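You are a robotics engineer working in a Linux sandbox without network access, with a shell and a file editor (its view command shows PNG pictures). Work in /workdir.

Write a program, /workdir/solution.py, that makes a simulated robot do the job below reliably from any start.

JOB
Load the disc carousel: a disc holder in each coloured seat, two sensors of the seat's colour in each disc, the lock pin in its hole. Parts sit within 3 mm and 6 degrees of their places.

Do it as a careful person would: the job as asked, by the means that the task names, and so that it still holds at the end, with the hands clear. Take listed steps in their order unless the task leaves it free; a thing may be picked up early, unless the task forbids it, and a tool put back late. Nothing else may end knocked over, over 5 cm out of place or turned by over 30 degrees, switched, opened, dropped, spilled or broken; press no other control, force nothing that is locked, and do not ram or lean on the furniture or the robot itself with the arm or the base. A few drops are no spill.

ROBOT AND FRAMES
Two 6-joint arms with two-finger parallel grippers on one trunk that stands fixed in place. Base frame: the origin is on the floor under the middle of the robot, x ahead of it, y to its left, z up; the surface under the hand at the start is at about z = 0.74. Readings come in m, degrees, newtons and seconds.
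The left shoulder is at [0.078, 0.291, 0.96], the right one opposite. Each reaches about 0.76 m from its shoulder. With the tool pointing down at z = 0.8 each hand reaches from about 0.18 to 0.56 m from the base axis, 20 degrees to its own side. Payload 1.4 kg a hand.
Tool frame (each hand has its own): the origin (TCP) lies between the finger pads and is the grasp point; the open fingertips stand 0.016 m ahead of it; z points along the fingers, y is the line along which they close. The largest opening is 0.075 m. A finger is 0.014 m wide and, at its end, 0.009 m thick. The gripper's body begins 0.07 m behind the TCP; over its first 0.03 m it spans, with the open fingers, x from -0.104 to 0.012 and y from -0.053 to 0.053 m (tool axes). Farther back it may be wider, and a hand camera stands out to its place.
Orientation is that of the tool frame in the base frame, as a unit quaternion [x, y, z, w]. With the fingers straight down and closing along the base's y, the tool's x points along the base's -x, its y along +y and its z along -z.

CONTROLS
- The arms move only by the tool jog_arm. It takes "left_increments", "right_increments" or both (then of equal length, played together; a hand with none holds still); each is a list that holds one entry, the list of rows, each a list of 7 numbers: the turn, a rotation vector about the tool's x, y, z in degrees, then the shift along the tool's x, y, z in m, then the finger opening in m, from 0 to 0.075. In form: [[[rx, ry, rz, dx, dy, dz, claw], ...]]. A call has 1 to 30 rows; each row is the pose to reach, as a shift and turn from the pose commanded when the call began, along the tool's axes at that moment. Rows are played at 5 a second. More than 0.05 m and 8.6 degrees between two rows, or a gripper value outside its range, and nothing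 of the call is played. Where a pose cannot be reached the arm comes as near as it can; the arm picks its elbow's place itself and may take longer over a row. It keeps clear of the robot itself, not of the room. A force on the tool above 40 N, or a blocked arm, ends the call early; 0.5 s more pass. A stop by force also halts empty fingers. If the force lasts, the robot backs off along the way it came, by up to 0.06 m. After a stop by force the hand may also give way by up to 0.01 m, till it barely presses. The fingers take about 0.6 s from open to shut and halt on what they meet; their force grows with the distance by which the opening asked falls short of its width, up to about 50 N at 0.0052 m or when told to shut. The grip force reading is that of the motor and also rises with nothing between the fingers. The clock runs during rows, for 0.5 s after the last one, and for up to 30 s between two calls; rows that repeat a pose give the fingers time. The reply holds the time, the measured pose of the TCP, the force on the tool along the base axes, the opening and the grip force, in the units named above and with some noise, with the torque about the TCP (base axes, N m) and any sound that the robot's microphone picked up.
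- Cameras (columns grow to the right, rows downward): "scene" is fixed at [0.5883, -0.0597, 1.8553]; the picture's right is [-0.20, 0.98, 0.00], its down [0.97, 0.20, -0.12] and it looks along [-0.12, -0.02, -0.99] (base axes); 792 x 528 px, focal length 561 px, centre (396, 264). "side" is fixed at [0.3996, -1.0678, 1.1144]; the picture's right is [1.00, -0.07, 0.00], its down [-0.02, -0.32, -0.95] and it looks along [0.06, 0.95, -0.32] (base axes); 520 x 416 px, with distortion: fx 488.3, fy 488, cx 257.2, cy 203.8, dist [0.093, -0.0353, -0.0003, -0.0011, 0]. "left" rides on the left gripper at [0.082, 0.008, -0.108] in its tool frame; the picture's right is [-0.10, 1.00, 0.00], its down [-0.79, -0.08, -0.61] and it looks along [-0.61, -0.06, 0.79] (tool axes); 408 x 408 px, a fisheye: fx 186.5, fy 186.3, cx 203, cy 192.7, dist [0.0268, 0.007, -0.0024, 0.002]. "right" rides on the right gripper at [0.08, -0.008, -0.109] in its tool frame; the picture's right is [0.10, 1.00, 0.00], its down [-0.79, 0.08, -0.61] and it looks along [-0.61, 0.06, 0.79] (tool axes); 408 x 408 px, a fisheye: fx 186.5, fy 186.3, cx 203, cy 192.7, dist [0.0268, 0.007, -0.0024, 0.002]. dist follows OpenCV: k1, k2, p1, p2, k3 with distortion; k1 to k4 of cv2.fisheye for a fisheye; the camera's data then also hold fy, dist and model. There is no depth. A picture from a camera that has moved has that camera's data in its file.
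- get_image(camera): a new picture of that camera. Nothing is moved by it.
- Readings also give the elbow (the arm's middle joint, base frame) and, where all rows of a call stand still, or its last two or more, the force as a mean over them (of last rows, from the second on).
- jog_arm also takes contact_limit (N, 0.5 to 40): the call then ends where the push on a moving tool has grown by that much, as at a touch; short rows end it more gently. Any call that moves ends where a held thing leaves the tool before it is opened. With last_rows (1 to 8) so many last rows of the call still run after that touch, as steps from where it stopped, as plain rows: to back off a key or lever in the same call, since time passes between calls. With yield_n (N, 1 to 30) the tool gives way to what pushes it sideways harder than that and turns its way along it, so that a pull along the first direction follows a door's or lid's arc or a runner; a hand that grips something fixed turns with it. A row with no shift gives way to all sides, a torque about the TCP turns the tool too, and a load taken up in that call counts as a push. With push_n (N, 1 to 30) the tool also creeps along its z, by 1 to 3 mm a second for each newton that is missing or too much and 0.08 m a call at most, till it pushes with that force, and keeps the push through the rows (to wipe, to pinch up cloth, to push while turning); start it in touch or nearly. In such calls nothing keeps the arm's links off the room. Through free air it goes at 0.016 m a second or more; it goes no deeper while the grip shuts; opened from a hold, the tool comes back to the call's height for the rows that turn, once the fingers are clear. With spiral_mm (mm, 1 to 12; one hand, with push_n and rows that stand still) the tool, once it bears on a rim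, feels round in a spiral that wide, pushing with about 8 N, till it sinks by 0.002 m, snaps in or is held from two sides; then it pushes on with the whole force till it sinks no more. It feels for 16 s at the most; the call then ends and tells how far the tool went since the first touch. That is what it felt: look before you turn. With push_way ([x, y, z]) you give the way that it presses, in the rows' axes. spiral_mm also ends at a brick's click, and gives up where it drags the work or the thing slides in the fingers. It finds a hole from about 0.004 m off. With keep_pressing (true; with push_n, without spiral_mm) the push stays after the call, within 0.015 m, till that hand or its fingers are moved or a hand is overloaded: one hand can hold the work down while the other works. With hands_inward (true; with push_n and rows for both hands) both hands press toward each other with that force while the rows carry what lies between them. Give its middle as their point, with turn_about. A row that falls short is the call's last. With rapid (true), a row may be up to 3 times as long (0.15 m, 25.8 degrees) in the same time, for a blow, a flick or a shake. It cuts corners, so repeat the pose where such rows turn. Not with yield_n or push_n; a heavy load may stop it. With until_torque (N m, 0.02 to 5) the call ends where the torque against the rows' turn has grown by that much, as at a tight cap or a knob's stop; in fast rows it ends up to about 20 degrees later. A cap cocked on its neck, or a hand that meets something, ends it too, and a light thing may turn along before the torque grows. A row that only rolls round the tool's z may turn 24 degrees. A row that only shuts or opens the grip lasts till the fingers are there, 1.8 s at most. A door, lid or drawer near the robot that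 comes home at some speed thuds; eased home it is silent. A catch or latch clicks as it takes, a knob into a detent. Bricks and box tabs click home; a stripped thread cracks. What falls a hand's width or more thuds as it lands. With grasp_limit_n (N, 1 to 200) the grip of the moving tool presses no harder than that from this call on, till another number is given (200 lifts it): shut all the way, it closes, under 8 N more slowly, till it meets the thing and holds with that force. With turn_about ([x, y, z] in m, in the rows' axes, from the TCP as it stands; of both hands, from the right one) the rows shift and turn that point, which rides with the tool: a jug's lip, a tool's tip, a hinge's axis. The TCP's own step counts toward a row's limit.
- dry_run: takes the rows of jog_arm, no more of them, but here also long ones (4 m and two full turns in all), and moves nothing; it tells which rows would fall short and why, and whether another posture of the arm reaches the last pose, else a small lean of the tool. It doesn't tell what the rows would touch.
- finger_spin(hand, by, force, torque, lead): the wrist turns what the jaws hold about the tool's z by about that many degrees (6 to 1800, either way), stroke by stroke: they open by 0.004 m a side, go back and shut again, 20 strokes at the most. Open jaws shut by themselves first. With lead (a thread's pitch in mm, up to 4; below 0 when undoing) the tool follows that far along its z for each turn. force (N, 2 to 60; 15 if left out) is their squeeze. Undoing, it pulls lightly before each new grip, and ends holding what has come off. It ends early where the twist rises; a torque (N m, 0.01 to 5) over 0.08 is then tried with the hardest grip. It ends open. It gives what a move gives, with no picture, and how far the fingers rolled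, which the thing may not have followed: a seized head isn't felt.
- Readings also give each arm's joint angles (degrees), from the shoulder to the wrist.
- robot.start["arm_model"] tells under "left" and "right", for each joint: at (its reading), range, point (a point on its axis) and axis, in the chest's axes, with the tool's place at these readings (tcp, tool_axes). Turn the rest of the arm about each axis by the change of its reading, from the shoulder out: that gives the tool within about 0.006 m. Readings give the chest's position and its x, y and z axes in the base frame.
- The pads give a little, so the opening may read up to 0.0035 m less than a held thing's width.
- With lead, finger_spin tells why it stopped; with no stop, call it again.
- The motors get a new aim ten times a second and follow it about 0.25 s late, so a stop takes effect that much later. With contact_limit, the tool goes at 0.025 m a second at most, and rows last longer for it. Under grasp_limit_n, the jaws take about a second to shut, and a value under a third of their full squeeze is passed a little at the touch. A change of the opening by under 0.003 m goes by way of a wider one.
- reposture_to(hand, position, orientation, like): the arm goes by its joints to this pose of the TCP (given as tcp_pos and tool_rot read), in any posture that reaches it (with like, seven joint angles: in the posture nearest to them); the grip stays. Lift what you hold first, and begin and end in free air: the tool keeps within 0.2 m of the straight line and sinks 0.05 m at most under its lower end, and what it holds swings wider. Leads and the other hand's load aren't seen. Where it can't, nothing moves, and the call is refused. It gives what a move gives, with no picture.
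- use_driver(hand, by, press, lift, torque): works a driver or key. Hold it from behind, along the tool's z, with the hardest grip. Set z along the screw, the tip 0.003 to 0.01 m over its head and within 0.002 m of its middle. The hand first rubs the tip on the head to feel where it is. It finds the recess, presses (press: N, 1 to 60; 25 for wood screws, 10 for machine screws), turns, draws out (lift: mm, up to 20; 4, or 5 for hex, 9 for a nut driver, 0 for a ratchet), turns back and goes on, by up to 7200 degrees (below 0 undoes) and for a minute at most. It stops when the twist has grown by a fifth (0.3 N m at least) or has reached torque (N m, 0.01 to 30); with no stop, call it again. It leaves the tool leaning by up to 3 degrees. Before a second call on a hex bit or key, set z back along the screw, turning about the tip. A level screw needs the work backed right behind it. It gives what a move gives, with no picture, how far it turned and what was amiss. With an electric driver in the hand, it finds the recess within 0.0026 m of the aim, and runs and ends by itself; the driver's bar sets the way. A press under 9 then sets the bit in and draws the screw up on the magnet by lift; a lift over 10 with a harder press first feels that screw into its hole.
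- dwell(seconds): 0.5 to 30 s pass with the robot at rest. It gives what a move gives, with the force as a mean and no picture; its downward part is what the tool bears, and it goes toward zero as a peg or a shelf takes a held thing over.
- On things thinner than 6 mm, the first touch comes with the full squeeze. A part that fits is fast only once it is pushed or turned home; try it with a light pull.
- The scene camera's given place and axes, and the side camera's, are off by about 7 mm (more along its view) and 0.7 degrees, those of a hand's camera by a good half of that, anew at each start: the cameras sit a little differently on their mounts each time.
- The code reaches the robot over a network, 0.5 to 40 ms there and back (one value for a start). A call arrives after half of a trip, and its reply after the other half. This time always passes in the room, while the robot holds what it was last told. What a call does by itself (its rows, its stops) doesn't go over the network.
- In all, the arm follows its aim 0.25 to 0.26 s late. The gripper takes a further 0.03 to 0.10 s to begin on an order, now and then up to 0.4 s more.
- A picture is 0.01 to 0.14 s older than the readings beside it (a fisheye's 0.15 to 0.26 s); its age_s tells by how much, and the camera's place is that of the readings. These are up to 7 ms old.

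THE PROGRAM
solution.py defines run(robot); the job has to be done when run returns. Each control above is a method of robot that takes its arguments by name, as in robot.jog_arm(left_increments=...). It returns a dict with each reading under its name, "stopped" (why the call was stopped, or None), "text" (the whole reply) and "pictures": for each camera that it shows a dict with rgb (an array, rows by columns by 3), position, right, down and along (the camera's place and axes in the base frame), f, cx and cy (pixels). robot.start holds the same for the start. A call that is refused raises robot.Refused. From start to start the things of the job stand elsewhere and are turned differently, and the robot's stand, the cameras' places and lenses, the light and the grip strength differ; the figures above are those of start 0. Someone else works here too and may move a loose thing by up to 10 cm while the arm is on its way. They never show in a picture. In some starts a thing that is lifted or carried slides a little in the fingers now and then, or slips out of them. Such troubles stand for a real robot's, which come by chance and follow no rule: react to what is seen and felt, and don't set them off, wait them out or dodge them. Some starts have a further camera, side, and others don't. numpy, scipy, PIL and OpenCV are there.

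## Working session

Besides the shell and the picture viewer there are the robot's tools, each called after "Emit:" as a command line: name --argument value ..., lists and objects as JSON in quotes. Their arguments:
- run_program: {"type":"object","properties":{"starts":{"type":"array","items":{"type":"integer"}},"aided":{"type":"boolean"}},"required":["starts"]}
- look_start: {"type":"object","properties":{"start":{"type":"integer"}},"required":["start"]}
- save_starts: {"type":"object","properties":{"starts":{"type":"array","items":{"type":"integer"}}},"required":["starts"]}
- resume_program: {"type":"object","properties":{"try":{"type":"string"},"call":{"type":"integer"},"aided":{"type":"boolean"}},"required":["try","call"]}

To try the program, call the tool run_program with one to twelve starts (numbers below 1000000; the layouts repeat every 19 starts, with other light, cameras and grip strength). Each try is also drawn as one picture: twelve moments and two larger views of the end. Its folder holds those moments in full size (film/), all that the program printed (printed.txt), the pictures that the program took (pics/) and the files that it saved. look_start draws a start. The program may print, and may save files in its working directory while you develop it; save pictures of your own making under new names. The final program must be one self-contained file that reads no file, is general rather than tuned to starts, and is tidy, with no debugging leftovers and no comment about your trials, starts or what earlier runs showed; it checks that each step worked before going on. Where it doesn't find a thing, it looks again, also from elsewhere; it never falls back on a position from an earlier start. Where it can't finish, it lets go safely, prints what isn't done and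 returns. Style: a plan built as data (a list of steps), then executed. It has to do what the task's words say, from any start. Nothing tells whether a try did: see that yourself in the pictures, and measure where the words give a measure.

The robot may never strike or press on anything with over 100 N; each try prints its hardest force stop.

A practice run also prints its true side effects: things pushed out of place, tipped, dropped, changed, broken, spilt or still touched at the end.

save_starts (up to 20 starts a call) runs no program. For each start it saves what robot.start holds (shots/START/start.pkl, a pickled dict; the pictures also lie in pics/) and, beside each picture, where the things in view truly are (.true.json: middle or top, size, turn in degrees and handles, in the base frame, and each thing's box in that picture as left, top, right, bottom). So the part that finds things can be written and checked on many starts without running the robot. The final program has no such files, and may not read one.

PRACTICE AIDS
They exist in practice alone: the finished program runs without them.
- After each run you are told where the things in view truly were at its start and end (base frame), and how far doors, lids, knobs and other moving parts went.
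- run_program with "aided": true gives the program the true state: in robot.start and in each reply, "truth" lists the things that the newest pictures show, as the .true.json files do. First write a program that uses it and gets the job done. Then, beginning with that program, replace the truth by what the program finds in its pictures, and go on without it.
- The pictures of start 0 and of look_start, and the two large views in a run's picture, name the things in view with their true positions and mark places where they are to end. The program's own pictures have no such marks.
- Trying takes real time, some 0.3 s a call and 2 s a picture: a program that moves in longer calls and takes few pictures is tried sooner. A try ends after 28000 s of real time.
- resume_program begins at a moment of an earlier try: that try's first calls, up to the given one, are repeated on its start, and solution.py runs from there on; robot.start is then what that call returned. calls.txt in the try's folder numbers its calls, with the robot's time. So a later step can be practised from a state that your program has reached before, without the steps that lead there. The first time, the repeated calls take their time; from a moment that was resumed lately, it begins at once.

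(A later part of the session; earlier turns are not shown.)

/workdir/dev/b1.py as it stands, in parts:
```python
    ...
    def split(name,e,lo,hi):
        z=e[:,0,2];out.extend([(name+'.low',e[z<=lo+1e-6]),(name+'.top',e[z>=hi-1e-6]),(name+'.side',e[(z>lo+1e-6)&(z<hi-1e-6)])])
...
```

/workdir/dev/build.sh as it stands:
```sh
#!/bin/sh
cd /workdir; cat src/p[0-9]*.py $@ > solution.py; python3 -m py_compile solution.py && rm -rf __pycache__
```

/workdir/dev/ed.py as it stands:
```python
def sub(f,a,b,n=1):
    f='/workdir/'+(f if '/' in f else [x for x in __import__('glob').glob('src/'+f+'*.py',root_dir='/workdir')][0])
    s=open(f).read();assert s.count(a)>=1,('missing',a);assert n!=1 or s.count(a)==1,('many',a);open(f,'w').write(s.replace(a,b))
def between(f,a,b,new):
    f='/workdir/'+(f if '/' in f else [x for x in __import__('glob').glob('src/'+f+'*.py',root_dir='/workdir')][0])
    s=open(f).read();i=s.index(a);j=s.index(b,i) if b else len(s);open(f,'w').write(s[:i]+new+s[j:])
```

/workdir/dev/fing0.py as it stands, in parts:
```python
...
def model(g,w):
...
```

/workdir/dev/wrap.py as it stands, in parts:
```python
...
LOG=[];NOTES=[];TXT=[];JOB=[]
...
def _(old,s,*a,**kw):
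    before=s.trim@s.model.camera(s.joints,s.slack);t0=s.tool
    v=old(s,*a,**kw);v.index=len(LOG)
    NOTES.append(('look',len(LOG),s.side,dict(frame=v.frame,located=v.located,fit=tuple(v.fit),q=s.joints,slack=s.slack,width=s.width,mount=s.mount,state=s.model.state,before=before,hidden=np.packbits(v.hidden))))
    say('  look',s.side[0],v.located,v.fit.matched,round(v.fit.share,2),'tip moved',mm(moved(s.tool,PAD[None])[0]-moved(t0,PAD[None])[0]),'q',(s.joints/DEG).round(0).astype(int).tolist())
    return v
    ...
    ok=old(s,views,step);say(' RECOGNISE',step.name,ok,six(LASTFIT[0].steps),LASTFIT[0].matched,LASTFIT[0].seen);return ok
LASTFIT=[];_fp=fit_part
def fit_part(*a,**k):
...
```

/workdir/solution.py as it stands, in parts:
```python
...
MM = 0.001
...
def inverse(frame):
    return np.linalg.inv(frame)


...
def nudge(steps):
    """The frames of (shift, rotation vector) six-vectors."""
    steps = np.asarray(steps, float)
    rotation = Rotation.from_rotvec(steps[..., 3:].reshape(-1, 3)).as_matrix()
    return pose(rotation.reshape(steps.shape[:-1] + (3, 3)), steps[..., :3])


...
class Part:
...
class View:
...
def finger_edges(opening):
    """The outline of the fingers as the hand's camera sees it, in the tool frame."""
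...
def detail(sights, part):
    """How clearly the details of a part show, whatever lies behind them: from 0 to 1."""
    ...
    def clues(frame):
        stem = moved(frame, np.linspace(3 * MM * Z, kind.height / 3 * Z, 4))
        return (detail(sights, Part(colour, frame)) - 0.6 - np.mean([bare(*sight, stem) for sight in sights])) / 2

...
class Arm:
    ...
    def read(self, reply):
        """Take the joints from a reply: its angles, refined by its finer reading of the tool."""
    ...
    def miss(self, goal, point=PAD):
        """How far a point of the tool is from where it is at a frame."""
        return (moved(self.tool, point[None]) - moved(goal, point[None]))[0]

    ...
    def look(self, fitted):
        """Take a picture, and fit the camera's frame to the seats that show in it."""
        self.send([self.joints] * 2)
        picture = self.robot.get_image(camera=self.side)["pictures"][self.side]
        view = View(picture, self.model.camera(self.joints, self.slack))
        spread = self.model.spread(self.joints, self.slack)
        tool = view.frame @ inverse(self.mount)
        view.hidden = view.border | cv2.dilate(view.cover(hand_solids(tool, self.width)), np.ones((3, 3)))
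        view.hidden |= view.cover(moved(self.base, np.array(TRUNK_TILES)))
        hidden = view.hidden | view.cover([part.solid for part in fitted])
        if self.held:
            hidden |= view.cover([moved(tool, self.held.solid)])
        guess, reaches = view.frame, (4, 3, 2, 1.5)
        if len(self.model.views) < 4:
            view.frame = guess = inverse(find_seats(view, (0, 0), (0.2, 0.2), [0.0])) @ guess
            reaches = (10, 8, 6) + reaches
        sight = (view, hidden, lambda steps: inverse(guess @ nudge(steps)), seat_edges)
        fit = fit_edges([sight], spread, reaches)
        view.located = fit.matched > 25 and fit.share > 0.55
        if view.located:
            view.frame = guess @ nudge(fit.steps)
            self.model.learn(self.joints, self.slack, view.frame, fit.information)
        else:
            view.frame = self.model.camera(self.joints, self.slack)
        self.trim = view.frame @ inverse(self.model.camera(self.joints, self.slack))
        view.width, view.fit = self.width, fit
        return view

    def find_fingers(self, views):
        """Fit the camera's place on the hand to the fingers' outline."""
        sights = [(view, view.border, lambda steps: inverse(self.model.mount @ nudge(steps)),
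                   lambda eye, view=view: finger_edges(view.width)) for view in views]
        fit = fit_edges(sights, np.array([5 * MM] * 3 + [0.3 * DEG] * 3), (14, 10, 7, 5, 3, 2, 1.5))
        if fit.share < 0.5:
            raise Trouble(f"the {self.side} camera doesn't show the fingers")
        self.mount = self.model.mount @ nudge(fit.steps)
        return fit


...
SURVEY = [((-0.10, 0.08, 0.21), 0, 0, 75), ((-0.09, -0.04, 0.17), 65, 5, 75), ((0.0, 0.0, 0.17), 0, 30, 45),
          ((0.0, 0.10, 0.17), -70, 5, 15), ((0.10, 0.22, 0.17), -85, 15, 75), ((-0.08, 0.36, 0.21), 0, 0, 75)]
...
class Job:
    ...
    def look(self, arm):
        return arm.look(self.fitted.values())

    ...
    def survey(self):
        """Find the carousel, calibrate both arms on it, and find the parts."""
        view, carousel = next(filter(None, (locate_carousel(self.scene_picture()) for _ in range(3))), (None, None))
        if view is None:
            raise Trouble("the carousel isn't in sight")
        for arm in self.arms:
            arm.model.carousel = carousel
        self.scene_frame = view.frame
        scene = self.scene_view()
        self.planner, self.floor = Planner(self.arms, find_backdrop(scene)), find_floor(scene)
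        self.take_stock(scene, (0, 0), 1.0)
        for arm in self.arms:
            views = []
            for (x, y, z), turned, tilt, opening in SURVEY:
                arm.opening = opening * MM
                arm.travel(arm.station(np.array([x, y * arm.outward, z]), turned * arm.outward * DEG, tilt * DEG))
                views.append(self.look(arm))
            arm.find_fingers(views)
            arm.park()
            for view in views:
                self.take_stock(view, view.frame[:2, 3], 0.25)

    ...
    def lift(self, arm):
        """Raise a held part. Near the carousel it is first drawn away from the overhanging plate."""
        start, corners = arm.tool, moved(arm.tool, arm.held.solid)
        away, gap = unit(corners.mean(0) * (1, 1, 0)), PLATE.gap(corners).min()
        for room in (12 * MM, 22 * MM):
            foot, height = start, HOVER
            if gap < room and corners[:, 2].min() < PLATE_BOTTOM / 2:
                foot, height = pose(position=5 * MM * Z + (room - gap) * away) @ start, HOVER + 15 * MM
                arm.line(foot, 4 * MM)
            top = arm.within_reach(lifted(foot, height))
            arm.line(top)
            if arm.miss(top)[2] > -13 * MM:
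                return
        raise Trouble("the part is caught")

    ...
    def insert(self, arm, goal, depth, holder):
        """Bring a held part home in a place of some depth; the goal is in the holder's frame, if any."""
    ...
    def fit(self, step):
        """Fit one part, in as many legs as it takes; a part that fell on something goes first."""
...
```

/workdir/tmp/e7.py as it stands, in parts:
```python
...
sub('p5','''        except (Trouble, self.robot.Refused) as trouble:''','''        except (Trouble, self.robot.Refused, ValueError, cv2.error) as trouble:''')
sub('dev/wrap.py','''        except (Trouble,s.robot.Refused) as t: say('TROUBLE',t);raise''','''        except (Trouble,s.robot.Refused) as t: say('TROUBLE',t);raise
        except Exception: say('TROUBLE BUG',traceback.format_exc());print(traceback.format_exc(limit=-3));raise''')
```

```bash
cd /workdir; cat src/p2_vision.py
```

```text
# ---------------------------------------------------------------- pictures

def camera_pose(picture):
    axes = np.c_[picture["right"], picture["down"], picture["along"]]
    return pose(Rotation.from_matrix(axes).as_matrix(), picture["position"])


class View:
    """A picture, its camera's pose, and which of its pixels are hidden."""

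    def __init__(self, picture, frame):
        self.lens, self.frame, self.located = picture, frame, False
        self.rgb = picture["rgb"].astype(np.float32)
        self.border = np.zeros(self.rgb.shape[:2], np.uint8)
        if picture.get("model") == "fisheye":
            rows, columns = np.indices(self.border.shape)
            self.border[np.hypot(columns - picture["cx"], rows - picture["cy"]) > 1.16 * picture["f"]] = 1
        self.hidden = self.border.copy()

    def pixels(self, points):
        """Where points given in the camera's frame show."""
        lens, across, depth = self.lens, points[..., :2], points[..., 2:]
        focal = np.array([lens["f"], lens.get("fy", lens["f"])])
        centre = np.array([lens["cx"], lens["cy"]])
        if lens.get("model") != "fisheye":
            return focal * across / np.maximum(depth, MM) + centre - 0.5
        radius = np.hypot(across[..., :1], across[..., 1:]) + 1e-12
        angle = np.minimum(np.arctan2(radius, depth), 1.6)
        return focal * across / radius * angle * np.polyval([*lens["dist"][::-1], 1], angle ** 2) + centre

    def project(self, points):
        return self.pixels((points - self.frame[:3, 3]) @ self.frame[:3, :3])

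    def cover(self, solids):
        """A mask of the pixels of convex solids, each given by its corners."""
        mask = np.zeros_like(self.hidden)
        for corners in solids:
            if ((corners - self.frame[:3, 3]) @ self.frame[:3, 2]).max() > 0:
                outline = cv2.convexHull(np.rint(self.project(corners) * 16).astype(np.int32))
                cv2.fillConvexPoly(mask, outline, 1, shift=4)
        return mask

    def sample(self, pixels, hidden):
        """The colours at pixels, and whether they are in sight."""
        if not pixels.size:
            return np.zeros(pixels.shape[:2] + (3,)), np.zeros(pixels.shape[:2], bool)
        pixels = pixels.astype(np.float32)
        colours = cv2.remap(self.rgb, pixels, None, cv2.INTER_CUBIC)
        return colours, cv2.remap(hidden, pixels, None, cv2.INTER_NEAREST, borderValue=1) == 0

    def plan(self, low, high, height, step):
        """A level plane's grid points and their pixels; rows run along x."""
        x, y = [np.arange(a, b, step) for a, b in zip(low, high)]
        grid = np.stack(np.broadcast_arrays(x[:, None], y[None, :], height), -1)
        return grid, self.project(grid)


def hand_solids(tool, opening):
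    fingers = finger_points(FINGER, opening)
    pieces = [finger[k:k + 2].reshape(-1, 3) for finger in fingers for k in range(len(FINGER) - 1)]
    return [moved(tool, piece) for piece in pieces + [BODY]]


def ring_solids(colour):
    inner, outer = SEAT.points[::6], RING.points[::6]
    return [moved(SEATS[colour], np.array([(*rim[k - n], z) for rim in (inner, outer) for n in (0, 1)
                                           for z in (0, SEAT_DEPTH)])) for k in range(len(inner))]


# ---------------------------------------------------------------- edges

# An edge is a row: point, direction along it, direction outward, and the tint that fades outward.
BRIGHT, WARM = unit(np.ones(3)), unit(np.array([1.0, 0.0, -1.0]))


def tint_of(colour):
    paint = SORTS[colour].paint
    return -BRIGHT if paint is None else unit(paint - np.mean(paint))


def edge_rows(points, along, outward, tint):
    return np.stack(np.broadcast_arrays(points, along, outward, tint), 1)


def level_edges(points, heights, normals, tint):
    outward = np.c_[normals, np.zeros(len(normals))]
    return edge_rows(np.c_[points, heights], np.cross(Z, outward), outward, tint)


def moved_edges(frame, edges):
    edges = edges.copy()
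    edges[:, :3] = edges[:, :3] @ frame[:3, :3].T
    edges[:, 0] += frame[:3, 3]
    return edges


def solid_edges(section, low, high, eye, tint):
    """The outline of a prism as it is seen from a point."""
    facing = ((eye[:2] - section.points) * section.normals).sum(1) > 0
    foot, top = [level_edges(section.points, np.full(len(facing), z), section.normals, tint) for z in (low, high)]
    foot[:, 2], top[facing, 2] = -Z, Z
    edges = [foot[::3][facing[::3]], top[::3][facing[::3] != (eye[2] > high)]]
    heights = np.arange(low + 2 * MM, high - 1.5 * MM, 2.5 * MM)
    for index in np.flatnonzero(facing != np.roll(facing, 1)):
        points = np.c_[np.tile(section.points[index], (len(heights), 1)), heights]
        side = unit(np.cross(np.r_[eye[:2] - section.points[index], 0], Z))
        edges.append(edge_rows(points, Z, side * np.sign(side[:2] @ section.points[index]), tint))
    return np.concatenate(edges)


def pocket_edges(section, low, high, eye, tint):
    """The outline of what is seen of a pocket's floor; the tint is the floor's."""
    near = ((eye[:2] - section.points) * section.normals).sum(1) > 0
    own, other = np.where(near, high, low), np.where(near, low, high)
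    through = eye[:2] + (section.points - eye[:2]) * ((eye[2] - other) / (eye[2] - own))[:, None]
    seen = section.gap(through) < -np.where(near, 0.1, 0.05) * (high - low)
    return level_edges(section.points, own, section.normals, tint)[::3][seen[::3]]


def seat_edges(eye):
    """The edges of the five coloured rings and of the black ring round the lock's hole."""
    edges = []
    for colour, seat in SEATS.items():
        local = moved(inverse(seat), eye[None])[0]
        ring = solid_edges(RING, 5 * MM, 6.4 * MM, local, tint_of(colour))
        floor = pocket_edges(SEAT, 3.6 * MM, 5.5 * MM, local, -tint_of(colour))
        edges.append(moved_edges(seat, np.concatenate([ring, floor])))
    for section, tint in ((LOCK_RING, -BRIGHT), (LOCK_HOLE, BRIGHT)):
        heights = np.full(len(section.points), LOCK_DEPTH + 0.3 * MM)
        edges.append(moved_edges(LOCK, level_edges(section.points, heights, section.normals, tint)[::6]))
    return np.concatenate(edges)


def detail_edges(kind, eye):
    """The edges that tell which way up a part is: its stem, or a disc's mark and slots."""
    if kind.stem:
        edges = solid_edges(kind.stem, 0, kind.head_low, eye, WARM)
        return edges[edges[:, 0, 2] < kind.head_low]
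    mark = solid_edges(MARK, 0, 0, moved(inverse(MARK_PLACE), eye[None])[0], BRIGHT)
    edges = [moved_edges(MARK_PLACE, mark[mark[:, 2, 0] < 0.5])]
    for slot in SLOTS.values():
        local = moved(inverse(slot), eye[None])[0]
        edges.append(moved_edges(slot, pocket_edges(SLOT, 0.3 * MM, SLOT_DEPTH - 0.8 * MM, local, BRIGHT))[::2])
    return np.concatenate(edges)[:None if eye[2] > 2 * DISC_HEIGHT else 0]


def head_edges(colour, eye, seated=False):
    """The outline of a part's head in the part's frame, for an eye given in that frame."""
    kind = SORTS[colour].kind
    edges = solid_edges(kind.head, kind.head_low, kind.head_top, eye, tint_of(colour))
    x, y, z = edges[:, 0].T
    marked = (x > DISC.flat - MM) & (np.abs(y) < 12.5 * MM) & (z > kind.head_low) & (eye[2] > 0)
    return edges[~marked & ~(seated & (z < kind.head_top))] if kind is DISC_KIND else edges


def all_edges(colour, eye, seated=False):
    return np.concatenate([head_edges(colour, eye, seated), detail_edges(SORTS[colour].kind, eye)])


def part_edges(colour, eye, seated=False):
    """The edges of a part that show on any ground."""
    return (head_edges if SORTS[colour].kind.stem else all_edges)(colour, eye, seated)


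def finger_edges(opening):
    """The outline of the fingers as the hand's camera sees it, in the tool frame."""
    heights = np.arange(13, -42, -2.5) * MM
    near, far, thickness = [np.interp(-heights, -FINGER[:, 0], column) for column in FINGER[:, 1:].T]
    outer = np.c_[near, opening / 2 + thickness, heights]
    inner = np.c_[far, np.full(len(far), opening / 2), heights][heights > -28 * MM]
    tip = np.array([[near[0], opening / 2 + 1.2 * MM, FINGER[0, 0]]])
    edges = np.concatenate([edge_rows(outer, np.gradient(outer, axis=0), Y, -BRIGHT),
                            edge_rows(inner, np.gradient(inner, axis=0), -Y, -BRIGHT),
                            edge_rows(tip, Y, Z, -BRIGHT)])
    mirrored = edges.copy()
    mirrored[:, :3, 1] *= -1
    return np.concatenate([edges, mirrored])


def trace(view, hidden, frame, edges, reach):
    """Look across each edge, up to reach pixels, for the fall of its tint.

    The frame is the edges' in the camera's. Gives the edges' points that were found,
    the pixels and normals at which they were, and how many edges were in sight.
    """
    points = moved(frame, edges[:, 0])
    start = view.pixels(points)
    along, outward = [view.pixels(points + 1e-5 * unit(edges[:, k]) @ frame[:3, :3].T) - start
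                      for k in (1, 2)]
    normals = unit(along[:, ::-1] * (1, -1))
    normals *= np.sign((normals * outward).sum(1, keepdims=True))
    offsets = np.arange(-reach - 2, reach + 2.01, 0.25)
    colours, seen = view.sample(start[:, None] + offsets[:, None] * normals[:, None], hidden)
    tinted = (colours * edges[:, None, 3]).sum(-1)
    fall = -4 * ndimage.gaussian_filter1d(tinted, 2.5, axis=1, order=1)
    seen = ndimage.minimum_filter1d(seen.astype(np.uint8), 13, axis=1) > 0
    peaks = (fall >= np.roll(fall, 1, 1)) & (fall >= np.roll(fall, -1, 1)) & (fall > 4) & seen
    merit = np.where(peaks & (np.abs(offsets) <= reach), fall / (1 + (offsets / reach) ** 2), 0)
    found = np.flatnonzero(merit.max(1) > 0)
    best = merit[found].argmax(1)
    before, at, after = [fall[found, best + k] for k in (-1, 0, 1)]
    offset = offsets[best] + 0.125 * (before - after) / (before - 2 * at + after - 1e-9)
    pixels = start[found] + offset[:, None] * normals[found]
    return edges[found, 0], pixels, normals[found], seen[:, len(offsets) // 2].sum()


Fit = namedtuple("Fit", "steps information matched seen share")


def fit_edges(sights, spread, reaches):
    """The six-vector, near zero by the given spread, that lays edges on their pictures.

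    A sight is a view, its hidden pixels, a function from six-vectors to the edges' frames
    in the camera's frame, and a function from the eye's place in that frame to the edges.
    """
    spread = np.diag(spread) if np.ndim(spread) == 1 else spread
    state, probes = np.zeros(6), np.vstack([np.zeros(6), 1e-6 * np.eye(6)])
    for reach in reaches:
        traces = []
        for view, hidden, frames, edges in sights:
            frame = frames(spread @ state)
            traces.append(trace(view, hidden, frame, edges(inverse(frame)[:3, 3]), reach))
        for _ in range(3):
            misses = np.hstack([((view.pixels(moved(frames(spread @ state + probes), points))
                                  - pixels) * normals).sum(-1)
                                for (view, _, frames, _), (points, pixels, normals, _) in zip(sights, traces)])
            miss, slopes = misses[0], (misses[1:] - misses[0]) / 1e-6
            tolerance = reach / 4
            weights = 1 / (tolerance ** 2 + miss ** 2) / 4
            information = (slopes * weights) @ slopes.T
            state = state - np.linalg.solve(spread.T @ information @ spread + np.eye(6),
                                            spread.T @ (slopes @ (weights * miss)) + state)
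    matched, seen = (np.abs(miss) < 0.8).sum(), sum(traced[3] for traced in traces)
    return Fit(spread @ state, information, matched, seen, matched / max(seen, 1))


def fit_part(sights, colour, frame, spread, reaches, seated=False, edges=part_edges):
    """A part's frame fitted to its edges in some views, each given with its hidden pixels.

    The spread is along and about the part's own axes.
    """
    sights = [(view, hidden, lambda steps, relative=inverse(view.frame) @ frame: relative @ nudge(steps),
               lambda eye: edges(colour, eye, seated)) for view, hidden, *_ in sights]
    fit = fit_edges(sights, np.array(spread), reaches)
    return frame @ nudge(fit.steps), fit


# ---------------------------------------------------------------- finding things

def peak_of(scores):
    return np.unravel_index(scores.argmax(), scores.shape)


def round_kernel(inner, outer, step):
    span = np.arange(-round(outer / step), round(outer / step) + 1) * step
    radius = np.hypot(span[:, None], span[None, :])
    kernel = ((radius >= inner) & (radius <= outer)).astype(np.float32)
    return kernel / kernel.sum()


def find_seats(view, centre, half, yaws):
    """The carousel's frame, roughly, from where the five coloured rings show."""
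    step = 3 * MM
    grid, pixels = view.plan(np.subtract(centre, half), np.add(centre, half), RING_TOP, step)
    colours, seen = view.sample(pixels, view.hidden)
    rings = {}
    for colour in SEATS:
        tinted = (colours @ tint_of(colour) * seen).astype(np.float32)
        band, inside, outside = [cv2.filter2D(tinted, -1, round_kernel(a * MM, b * MM, step))
                                 for a, b in ((29.5, 37.5), (0, 25), (40, 44))]
        rings[colour] = np.sqrt(np.maximum(band - (inside + outside) / 2, 0))
    best = (-1, None)
    for yaw in yaws:
        scores = sum(ndimage.shift(rings[colour], -(turn(Z, yaw) @ seat[:3, 3])[:2] / step, order=0)
                     for colour, seat in SEATS.items())
        if scores.max() > best[0]:
            best = (scores.max(), standing(*grid[peak_of(scores)][:2], 0, yaw))
    return best[1]


def table_colour(view, hidden):
    """The table's colour in a view."""
    _, pixels = view.plan((-0.17, -0.5), (0.2, 0.5), 0, 8 * MM)
    colours, seen = view.sample(pixels, hidden)
    colours = colours[seen & (colours.min(-1) > 50)]
    if len(colours) < 50:
        return np.array([140.0, 160.0, 175.0])
    warmth = colours[:, 0] / colours[:, 2]
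    return np.median(colours[warmth <= np.percentile(warmth, 60)], 0)


def likeness(colours, table, colour):
    """How well pixels agree with a sort of part, or with the table: from 0 to 1."""
    relative = (np.maximum(colours, 0) + 4) / (table + 4)
    red, green, blue = np.moveaxis(relative, -1, 0)
    brightness = (red + green + blue) / 3
    chroma = ((2 * red - green - blue) / np.sqrt(6) + 1j * (green - blue) / np.sqrt(2)) / brightness
    if colour in ("table", "black"):
        plain = np.clip(3 - np.abs(chroma) / 0.04, 0, 1) * np.clip((brightness - 0.4) / 0.15, 0, 1)
        dark = np.clip((0.9 - brightness) / 0.12, 0, 1) * np.clip(5 - np.abs(chroma) / 0.1, 0, 1)
        return plain if colour == "table" else dark * (1 - plain)
    sort = SORTS[colour]
    off_hue = np.abs(np.angle(chroma * np.exp(-1j * sort.hue * DEG))) / DEG
    leeway = 11 if abs(sort.hue) < 45 else 22
    return np.clip(np.abs(chroma) / sort.saturation * 4 - 1.3, 0, 1) * np.clip(2 - off_hue / leeway, 0, 1)


def within(view, pixels, corners):
    """How far pixels belong to a convex solid: from 0 to 1."""
    outline = cv2.convexHull(view.project(corners).astype(np.float32))[:, 0]
    normals = unit(np.roll(outline, -1, 0) - outline)[:, ::-1] * (1, -1)
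    return np.clip(0.5 - (pixels @ normals.T - (outline * normals).sum(1)).max(1, initial=-np.inf), 0, 1)


def overlap(view, hidden, table, colour, frames):
    """How well a part at each of some frames explains the colours round its head: from 0 to 1."""
    kind, centre = SORTS[colour].kind, Part(colour, frames[0]).head
    half = kind.head.half.max() + 12 * MM
    _, pixels = view.plan(centre[:2] - half, centre[:2] + half, centre[2], half / 20)
    colours, seen = view.sample(pixels, hidden)
    alike = likeness(colours, table, colour)[seen]
    scores = []
    for frame in frames:
        inside = within(view, pixels[seen], moved(frame, kind.head.prism(kind.head_low, kind.head_top)))
        if kind.stem and (view.frame - frame)[:3, 3] @ frame[:3, 2] < kind.head_low:
            inside *= 1 - within(view, pixels[seen], moved(frame, kind.stem.prism(0, kind.head_low)))
        scores.append(np.minimum(inside, alike).sum() / (np.maximum(inside, alike).sum() + 1e-6))
    return np.array(scores) * min(1.0, seen.mean() / 0.6)


def mark_yaw(view, hidden, frame):
    """The yaw at which a disc's white mark and slots show best."""
    yaws = np.arange(0, 360, 4) * DEG
    mark = box_points((23, -9, 20), (24, 9, 20), (2, 7, 1))
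    beside = np.vstack([box_points((19, side * 16, 20), (21, side * 17, 20), (2, 2, 1)) for side in (-1, 1)]
                       + [box_points((-23.5, -9, 20), (-25, 9, 20), (2, 5, 1)),
                          box_points((0, -20, 20), (0, 20, 20), (1, 9, 1))])
    frames = pose(turn(Z, yaws), frame[:3, 3])
    levels = []
    for points in (mark, beside):
        colours, seen = view.sample(view.project(moved(frames, points)), hidden)
        levels.append((colours.min(-1) * seen).sum(1) / np.maximum(seen.sum(1), 4))
    return yaws[np.argmax(levels[0] - levels[1])]


def examine(view, hidden, table, colour, frame):
    """The part that stands about at a frame, fitted to its outline."""
    kind = SORTS[colour].kind
    ray = view.frame[:3, 3] - frame[:3, 3]
    grain, steep = np.linalg.norm(ray) / view.lens["f"], max(unit(ray)[2], 0.05)
    reach, error = np.clip(4 * MM / grain, 2, 6), (grain + (1 - steep) * (1 if view.located else 4) * MM) / steep
    if kind is DISC_KIND:
        frame = standing(*frame[:3, 3], mark_yaw(view, hidden, frame))
        frame, _ = fit_part([(view, hidden)], colour, frame, (4 * MM, 4 * MM, 0, 0, 0, 0), (reach, 2))
        frame = standing(*frame[:3, 3], mark_yaw(view, hidden, frame))
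    elif kind is SENSOR_KIND:
        frames = [standing(*frame[:3, 3], yaw) for yaw in np.arange(0, 180, 12) * DEG]
        frame = frames[overlap(view, hidden, table, colour, frames).argmax()]
    spread = (3 * MM, 3 * MM, 0, 0, 0, 0 if kind is PIN_KIND else 10 * DEG)
    frame, fit = fit_part([(view, hidden)], colour, frame, spread, (reach, 2.5, 2, 1.5))
    return Part(colour, frame, error, overlap(view, hidden, table, colour, [frame])[0] * np.sqrt(fit.share), view)


def bare(view, hidden, table, points):
    """The share of some points at which a view shows the bare table."""
    colours, seen = view.sample(view.project(points)[None], hidden)
    return (likeness(colours, table, "table") * seen).mean()


def vanished(view, hidden, table, part):
    kind = part.kind
    return bare(view, hidden, table, moved(part.frame, kind.head.prism(kind.head_low, kind.head_top) * (0.6, 0.6, 1))) > 0.7


def find_parts(view, hidden, table, colour, low, high):
    """The parts of a colour that stand on the table within a rectangle, with how well each matches."""
    kind, step, rim, parts = SORTS[colour].kind, 2 * MM, 50 * MM, []
    grid, pixels = view.plan(np.subtract(low, rim), np.add(high, rim), head_of(kind)[2], step)
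    colours, seen = view.sample(pixels, hidden)
    size, alike = kind.head.half.max(), likeness(colours, table, colour) * seen
    inside, around = round_kernel(0, size, step), round_kernel(size + 6 * MM, size + 16 * MM, step)
    scores = cv2.GaussianBlur(cv2.filter2D(alike, -1, inside) - cv2.filter2D(alike, -1, around), (0, 0), 1.5)
    scores *= cv2.filter2D(likeness(colours, table, "table") * seen, -1, around) > 0.2
    scores *= ((grid[..., :2] > low) & (grid[..., :2] < high)).all(-1)
    while len(parts) < SORTS[colour].count + 2 and scores.max() > 0.25:
        centre = grid[peak_of(scores)]
        scores[np.linalg.norm(grid - centre, axis=-1) < 1.6 * size] = 0
        parts.append(examine(view, hidden, table, colour, standing(*centre[:2])))
    return parts


def find_blobs(sights, colour, low, high, heights):
    """Places at some heights at which several views agree on a part's colour.

    A sight is a view, its hidden pixels and the table's colour in it.
    """
    step, size = 3 * MM, SORTS[colour].kind.head.half.mean()
    kernels = round_kernel(0, size, step), round_kernel(size + 9 * MM, size + 18 * MM, step)
    grids, scores = [], []
    for height in np.arange(*heights, step):
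        score = 0
        for view, hidden, table in sights:
            grid, pixels = view.plan(low, high, height, step)
            colours, seen = view.sample(pixels, hidden)
            alike = likeness(colours, table, colour) * seen
            inside, around = [cv2.filter2D(alike, -1, kernel) / np.maximum(cv2.filter2D(np.float32(seen), -1, kernel), 0.6)
                              for kernel in kernels]
            score = score + np.maximum(inside - around, 0) / len(sights)
        grids.append(grid)
        scores.append(cv2.GaussianBlur(score, (0, 0), 1))
    grids, scores, blobs = np.array(grids), ndimage.gaussian_filter1d(scores, 1, axis=0, mode="nearest"), []
    while len(blobs) < 3 and scores.max() > 0.22:
        blobs.append(grids[peak_of(scores)])
        scores[np.linalg.norm((grids - blobs[-1])[..., :2], axis=-1) < 2 * size] = 0
    return blobs


def detail(sights, part):
    """How clearly the details of a part show, whatever lies behind them: from 0 to 1."""
    levels = [0.4] * 10
    for view, hidden, _ in sights:
        edges = detail_edges(part.kind, (inverse(part.frame) @ view.frame)[:3, 3])
        sides = edges[:, 0] + np.array([-1.3, 1.3])[:, None, None] * MM * edges[:, 2]
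        (inner, outer), seen = view.sample(view.project(moved(part.frame, sides)), hidden)
        levels.extend(np.tanh(np.linalg.norm(inner - outer, axis=1) / 35)[seen.all(0)])
    return np.mean(levels)


def examine_stray(sights, colour, head, obstacles):
    """The part whose head is about at a place, lying level or leaning on whatever is there."""
    def fitted(frame, level, reaches=(5, 4, 3, 2, 1.5), edges=all_edges):
        spread = np.kron(np.eye(2), frame[:3, :3].T) @ np.diag([5 * MM] * 3 + [12 * DEG * (not level)] * 2 + [12 * DEG])
        spread[:3, 3:] = np.cross(head_of(kind), spread[3:, 3:], axis=0)
        return fit_part(sights, colour, frame, spread, reaches, edges=edges)[0]

    def rolled(frame):
        frames = frame @ pose(turn(Z, np.arange(0, 360, 10) * DEG))
        scores = sum(overlap(*sight, colour, frames) for sight in sights)
        return frames[np.argmax(scores + [detail(sights, Part(colour, frame)) for frame in frames])]

    def made_level(frame):
        up, about = frame[2, :3], pose(position=head_of(kind))
        side = np.eye(3)[np.abs(up).argmax()] * np.sign(up)
        if kind is not SENSOR_KIND and not side[2]:
            side = unit(up * (1, 1, 0))
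        return frame @ about @ pose(Rotation.align_vectors([up], [side])[0].as_matrix()) @ inverse(about)

    def clues(frame):
        stem = moved(frame, np.linspace(3 * MM * Z, kind.height / 3 * Z, 4))
        return (detail(sights, Part(colour, frame)) - 0.6 - np.mean([bare(*sight, stem) for sight in sights])) / 2

    def judged(frame, level):
        bulk = moved(frame, np.vstack([kind.bulk.prism(z, kind.height - z) for z in np.linspace(0, kind.height / 2, 4)]))
        lowest, gap = bulk[:, 2].min(), least_gaps(bulk[None], obstacles)[0]
        if level and lowest < 4 * MM:
            frame, gap = lifted(frame, -lowest), min(gap, 0)
        matches = sorted(overlap(*sight, colour, [frame])[0] for sight in sights)[len(sights) // 3:]
        share = fit_part(sights, colour, frame, np.zeros(6), (1.5,))[1].share
        unsound = max(gap - 3 * MM, -gap - 7 * MM, -lowest - 3 * MM, 0) / (20 * MM) + 0.1 * (not level)
        part = Part(colour, frame, MM, np.mean(matches) * np.sqrt(share) + clues(frame) - unsound)
        part.notes = (np.mean(matches), share, detail(sights, part), clues(frame), gap)
        return part

    kind, parts = SORTS[colour].kind, []
    attitudes = np.array([turn(Z, heading) @ turn(Y, tilt * 30 * DEG) @ turn(Z, roll * DEG)
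                          for tilt, count in enumerate((1, 6, 10, 16, 10, 6, 1))
                          for heading in np.arange(count) * 360 / count * DEG
                          for roll in range(0, 180 if kind is SENSOR_KIND else 1, 30)])
    frames = pose(attitudes, head - attitudes @ head_of(kind))
    scores = np.mean([overlap(*sight, colour, frames) for sight in sights], 0) + [*map(clues, frames)]
    scores += np.abs(attitudes[:, 2, 2]) > 0.99
    for _ in range(6 if kind is DISC_KIND else 12):
        frame = frames[scores.argmax()]
        scores[frames[:, :3, 2] @ frame[:3, 2] > 0.8] = -np.inf
        frame = fitted(frame, True, (9, 7, 5), head_edges)
        frame = fitted(rolled(frame) if kind is DISC_KIND else frame, False)
        parts += [judged(frame, False), judged(fitted(made_level(frame), True), True)]
    return max(parts, key=lambda part: part.match)


def find_backdrop(view):
    """Where the free table ends behind the carousel, at the instruction card: x for each y."""
    hidden = view.hidden | view.cover([PLATE.prism(0, RING_TOP)])
    grid, pixels = view.plan((0.14, -0.7), (0.5, 0.7), 0, 2 * MM)
    colours, seen = view.sample(pixels, hidden)
    other = seen & (likeness(colours, table_colour(view, hidden), "table") < 0.5)
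    other = ndimage.binary_opening(ndimage.binary_closing(other, np.ones((3, 3))), np.ones((10, 45)))
    other[-1] = True
    ends = grid[other.argmax(0), 0, 0]
    middle = np.abs(grid[0, :, 1]) < 0.35
    return grid[0, middle, 1], ndimage.minimum_filter1d(ends, 11)[middle]


def find_floor(view):
    """Where the floor shows beyond the table's near edge, as tiles at the table's height."""
    hidden = view.hidden | view.cover([PLATE.prism(0, RING_TOP)])
    grid, pixels = view.plan((-0.4, -0.45), (-0.1, 0.45), 0, 2 * MM)
    colours, seen = view.sample(pixels, hidden)
    table = likeness(colours, table_colour(view, hidden), "table") * seen
    edge = grid[(table.sum(1) > 0.4 * seen.sum(1)).argmax(), 0, 0]
    return [box_points((-200, y, 0), (2, y + 40, 0), (2, 2, 1)) + edge * X for y in range(-720, 720, 40)]


def locate_carousel(picture):
    """The scene camera's view in the carousel's frame, and that frame in the base frame."""
    table = standing(0, 0, TABLE_HEIGHT)
    view = View(picture, inverse(table) @ camera_pose(picture))
    rough = find_seats(view, (0.42, 0.0), (0.36, 0.5), np.arange(-180, 180, 3) * DEG)
    relative = inverse(view.frame) @ rough
    sight = (view, view.hidden, lambda steps: relative @ nudge(steps), seat_edges)
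    fit = fit_edges([sight], np.array([6 * MM, 6 * MM, 0, 0, 0, 3 * DEG]), (4, 3, 2, 2))
    view.frame = inverse(relative @ nudge(fit.steps))
    return (view, table @ rough @ nudge(fit.steps)) if fit.matched > 120 else None
```

```bash
cd /workdir; cp -r src tmp/src_037; cat > tmp/e.py <<'E'
import sys;sys.path.insert(0,'dev')
from ed import *
sub('p5','if arm.miss(top)[2] > -13 * MM:','if arm.miss(top)[2] > -19 * MM:')
sub('p2','''        part = Part(colour, frame, MM, np.mean(matches) * np.sqrt(share) + clues(frame) - unsound)
        part.notes = (np.mean(matches), share, detail(sights, part), clues(frame), gap)
        return part
''','''        return Part(colour, frame, MM, np.mean(matches) * np.sqrt(share) + clues(frame) - unsound)
''')
sub('p3','''        view.width, view.fit = self.width, fit
''','')
sub('p3','''    def find_fingers(self, views):
        """Fit the camera's place on the hand to the fingers' outline."""
        sights = [(view, view.border, lambda steps: inverse(self.model.mount @ nudge(steps)),
                   lambda eye, view=view: finger_edges(view.width)) for view in views]
''','''    def find_fingers(self, views, widths):
        """Fit the camera's place on the hand to the fingers' outline, seen at some widths."""
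        sights = [(view, view.border, lambda steps: inverse(self.model.mount @ nudge(steps)),
                   lambda eye, width=width: finger_edges(width)) for view, width in zip(views, widths)]
''')
sub('p3','''        self.mount = self.model.mount @ nudge(fit.steps)
        return fit
''','''        self.mount = self.model.mount @ nudge(fit.steps)
''')
sub('p5','''            views = []
            for (x, y, z), turned, tilt, opening in SURVEY:''','''            views, widths = [], []
            for (x, y, z), turned, tilt, opening in SURVEY:''')
sub('p5','''                views.append(self.look(arm))
            arm.find_fingers(views)''','''                views.append(self.look(arm))
                widths.append(arm.width)
            arm.find_fingers(views, widths)''')
sub('dev/wrap.py','''    v=old(s,*a,**kw);v.index=len(LOG)
''','''    v=old(s,*a,**kw);v.index=len(LOG);v.fit=LASTEDGE[0];v.width=s.width
''')
sub('dev/wrap.py','''LASTFIT=[];''','''LASTEDGE=[];_fe=fit_edges
def fit_edges(*a,**k):
    r=_fe(*a,**k);LASTEDGE[:]=[r];return r
LASTFIT=[];''')
E
python3 tmp/e.py; grep -n "\.width\b" src/*.py | grep -i view; grep -n "\.fit\b" src/*.py
cat > dev/unused.py <<'E'
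import ast,re,sys,collections
s=open('/workdir/solution.py').read();t=ast.parse(s)
loads=collections.Counter();defs=[]
for n in ast.walk(t):
    if isinstance(n,ast.Name) and isinstance(n.ctx,ast.Load): loads[n.id]+=1
    if isinstance(n,ast.Attribute) and isinstance(n.ctx,ast.Load): loads[n.attr]+=1
    if isinstance(n,ast.Constant) and isinstance(n.value,str) and n.value.isidentifier(): loads[n.value]+=1
    if isinstance(n,(ast.FunctionDef,ast.ClassDef)): defs.append((n.name,n.lineno))
    if isinstance(n,ast.Name) and isinstance(n.ctx,ast.Store): defs.append((n.id,n.lineno))
    if isinstance(n,ast.Attribute) and isinstance(n.ctx,ast.Store): defs.append((n.attr,n.lineno))
    if isinstance(n,(ast.Import,ast.ImportFrom)): defs+=[(a.asname or a.name,n.lineno) for a in n.names]
print('unused',[(a,b) for a,b in defs if not loads[a] and a not in('_','__init__','run')])
for f in ast.walk(t):
    if isinstance(f,ast.FunctionDef):
        L={n.id for n in ast.walk(f) if isinstance(n,ast.Name) and isinstance(n.ctx,ast.Load)}
        S={n.id for n in ast.walk(f) if isinstance(n,ast.Name) and isinstance(n.ctx,ast.Store)}|{a.arg for a in f.args.args}
        u=S-L-{'_','self'}
        if u: print(f.name,u)
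print('long',[(i+1,len(l)) for i,l in enumerate(s.split('\n')) if len(l)>120])
E
sh dev/build.sh; python3 dev/unused.py
```

```text
src/p3_arm.py:405:        view.hidden = view.border | cv2.dilate(view.cover(hand_solids(tool, self.width)), np.ones((3, 3)))
src/p5_job.py:553:                self.fit(step)
unused []
long [(188, 128), (257, 127), (682, 124), (716, 123), (763, 121), (1132, 131), (1292, 123), (1474, 127), (1476, 128), (1519, 148), (1522, 131), (1542, 121), (1647, 123), (1686, 130), (1763, 122), (1806, 131), (1919, 121), (2069, 121)]
```

```bash
cd /workdir; cat > dev/build.sh <<'E'
#!/bin/sh
cd /workdir
python3 - "$@" <<'P'
import sys,glob
files=sorted(glob.glob('src/p[0-9]*.py'))+sys.argv[1:]
open('solution.py','w').write('\n\n\n'.join(open(f).read().strip('\n') for f in files)+'\n')
P
python3 -m py_compile solution.py && rm -rf __pycache__
E
awk 'length>120{print FILENAME": "FNR": "$0}' src/*.py
```

```text
src/p1_shapes.py: 188: STATION = [*FURNITURE, Obstacle(PLATE, standing(0, 0), PLATE_TOP), *[Obstacle(RING, seat, RING_TOP) for seat in SEATS.values()]]
src/p1_shapes.py: 257: TRUNK_TILES = [box_points((x - 40, y, 859), (x, y + 25, 859), (2, 2, 1)) for x in (92, 132, 172) for y in range(-450, 450, 25)]
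src/p2_vision.py: 372:     return bare(view, hidden, table, moved(part.frame, kind.head.prism(kind.head_low, kind.head_top) * (0.6, 0.6, 1))) > 0.7
src/p2_vision.py: 406:             inside, around = [cv2.filter2D(alike, -1, kernel) / np.maximum(cv2.filter2D(np.float32(seen), -1, kernel), 0.6)
src/p2_vision.py: 453:         bulk = moved(frame, np.vstack([kind.bulk.prism(z, kind.height - z) for z in np.linspace(0, kind.height / 2, 4)]))
src/p3_arm.py: 309:             return [frame] + [self.within_reach(lifted(frame, height), height / 3, min(height * 3, 4 * DEG)) for height in heights]
src/p4_plan.py: 35:         return [(centre + MM * (along * Y + up * Z), thin, (abs(along) + up) / 6) for along in (-7, 0, 7) for up in (0, 7)]
src/p4_plan.py: 217:         spots = np.concatenate([self.spots([leg.arm], leg.part.kind, attitude, parts) for attitude in attitudes_for(leg.part)])
src/p4_plan.py: 219:         return [spots[k, costs[k].argmin()] for k in np.argsort(costs.min(1))[:3] if costs[k].min() < np.inf] + [leg.part.frame]
src/p4_plan.py: 262:             gaps = self.room((path @ part.obstacle.frame)[:, :3, 3], (STATION if tall else FURNITURE) + [other.obstacle for other in others]) - size
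src/p4_plan.py: 265:                 after = self.takes(Part(part.colour, path[-2] @ part.frame), others)[1].min() + detour + DRAG_COST * (1 + 3 * tall)
src/p5_job.py: 13: DISC_STEPS = [Step(f"disc holder in the {seat} seat", "black", None, frame, SEAT_DEPTH) for seat, frame in SEATS.items()]
src/p5_job.py: 118:         return [colour for colour, sort in SORTS.items() if sum(part.colour == colour for part in self.parts) < sort.count]
src/p5_job.py: 157:             tool = arm.station(place * (1, 1, 0) + beyond * ahead + 0.07 * side * np.cross(ahead, Z) + 0.165 * Z, 45 * DEG * side)
src/p5_job.py: 234:                 hidden = view.hidden | view.cover(known) | self.lookalikes(view, colour) | carousel * (area is TABLE_AREA)
src/p5_job.py: 277:                   if np.linalg.norm(other.head - eye) < np.linalg.norm(part.head - eye) and other.head[2] > part.head[2] - 15 * MM]
src/p5_job.py: 390:         arm.follow(arm.reach(pose(position=np.linspace(0, shift, round(np.linalg.norm(shift) / (5 * MM)))) @ pressed)[0])
src/p5_job.py: 540:             parts, detour = [part for part in self.loose if part.colour == step.colour], DETOUR * self.carries[step.name]
```

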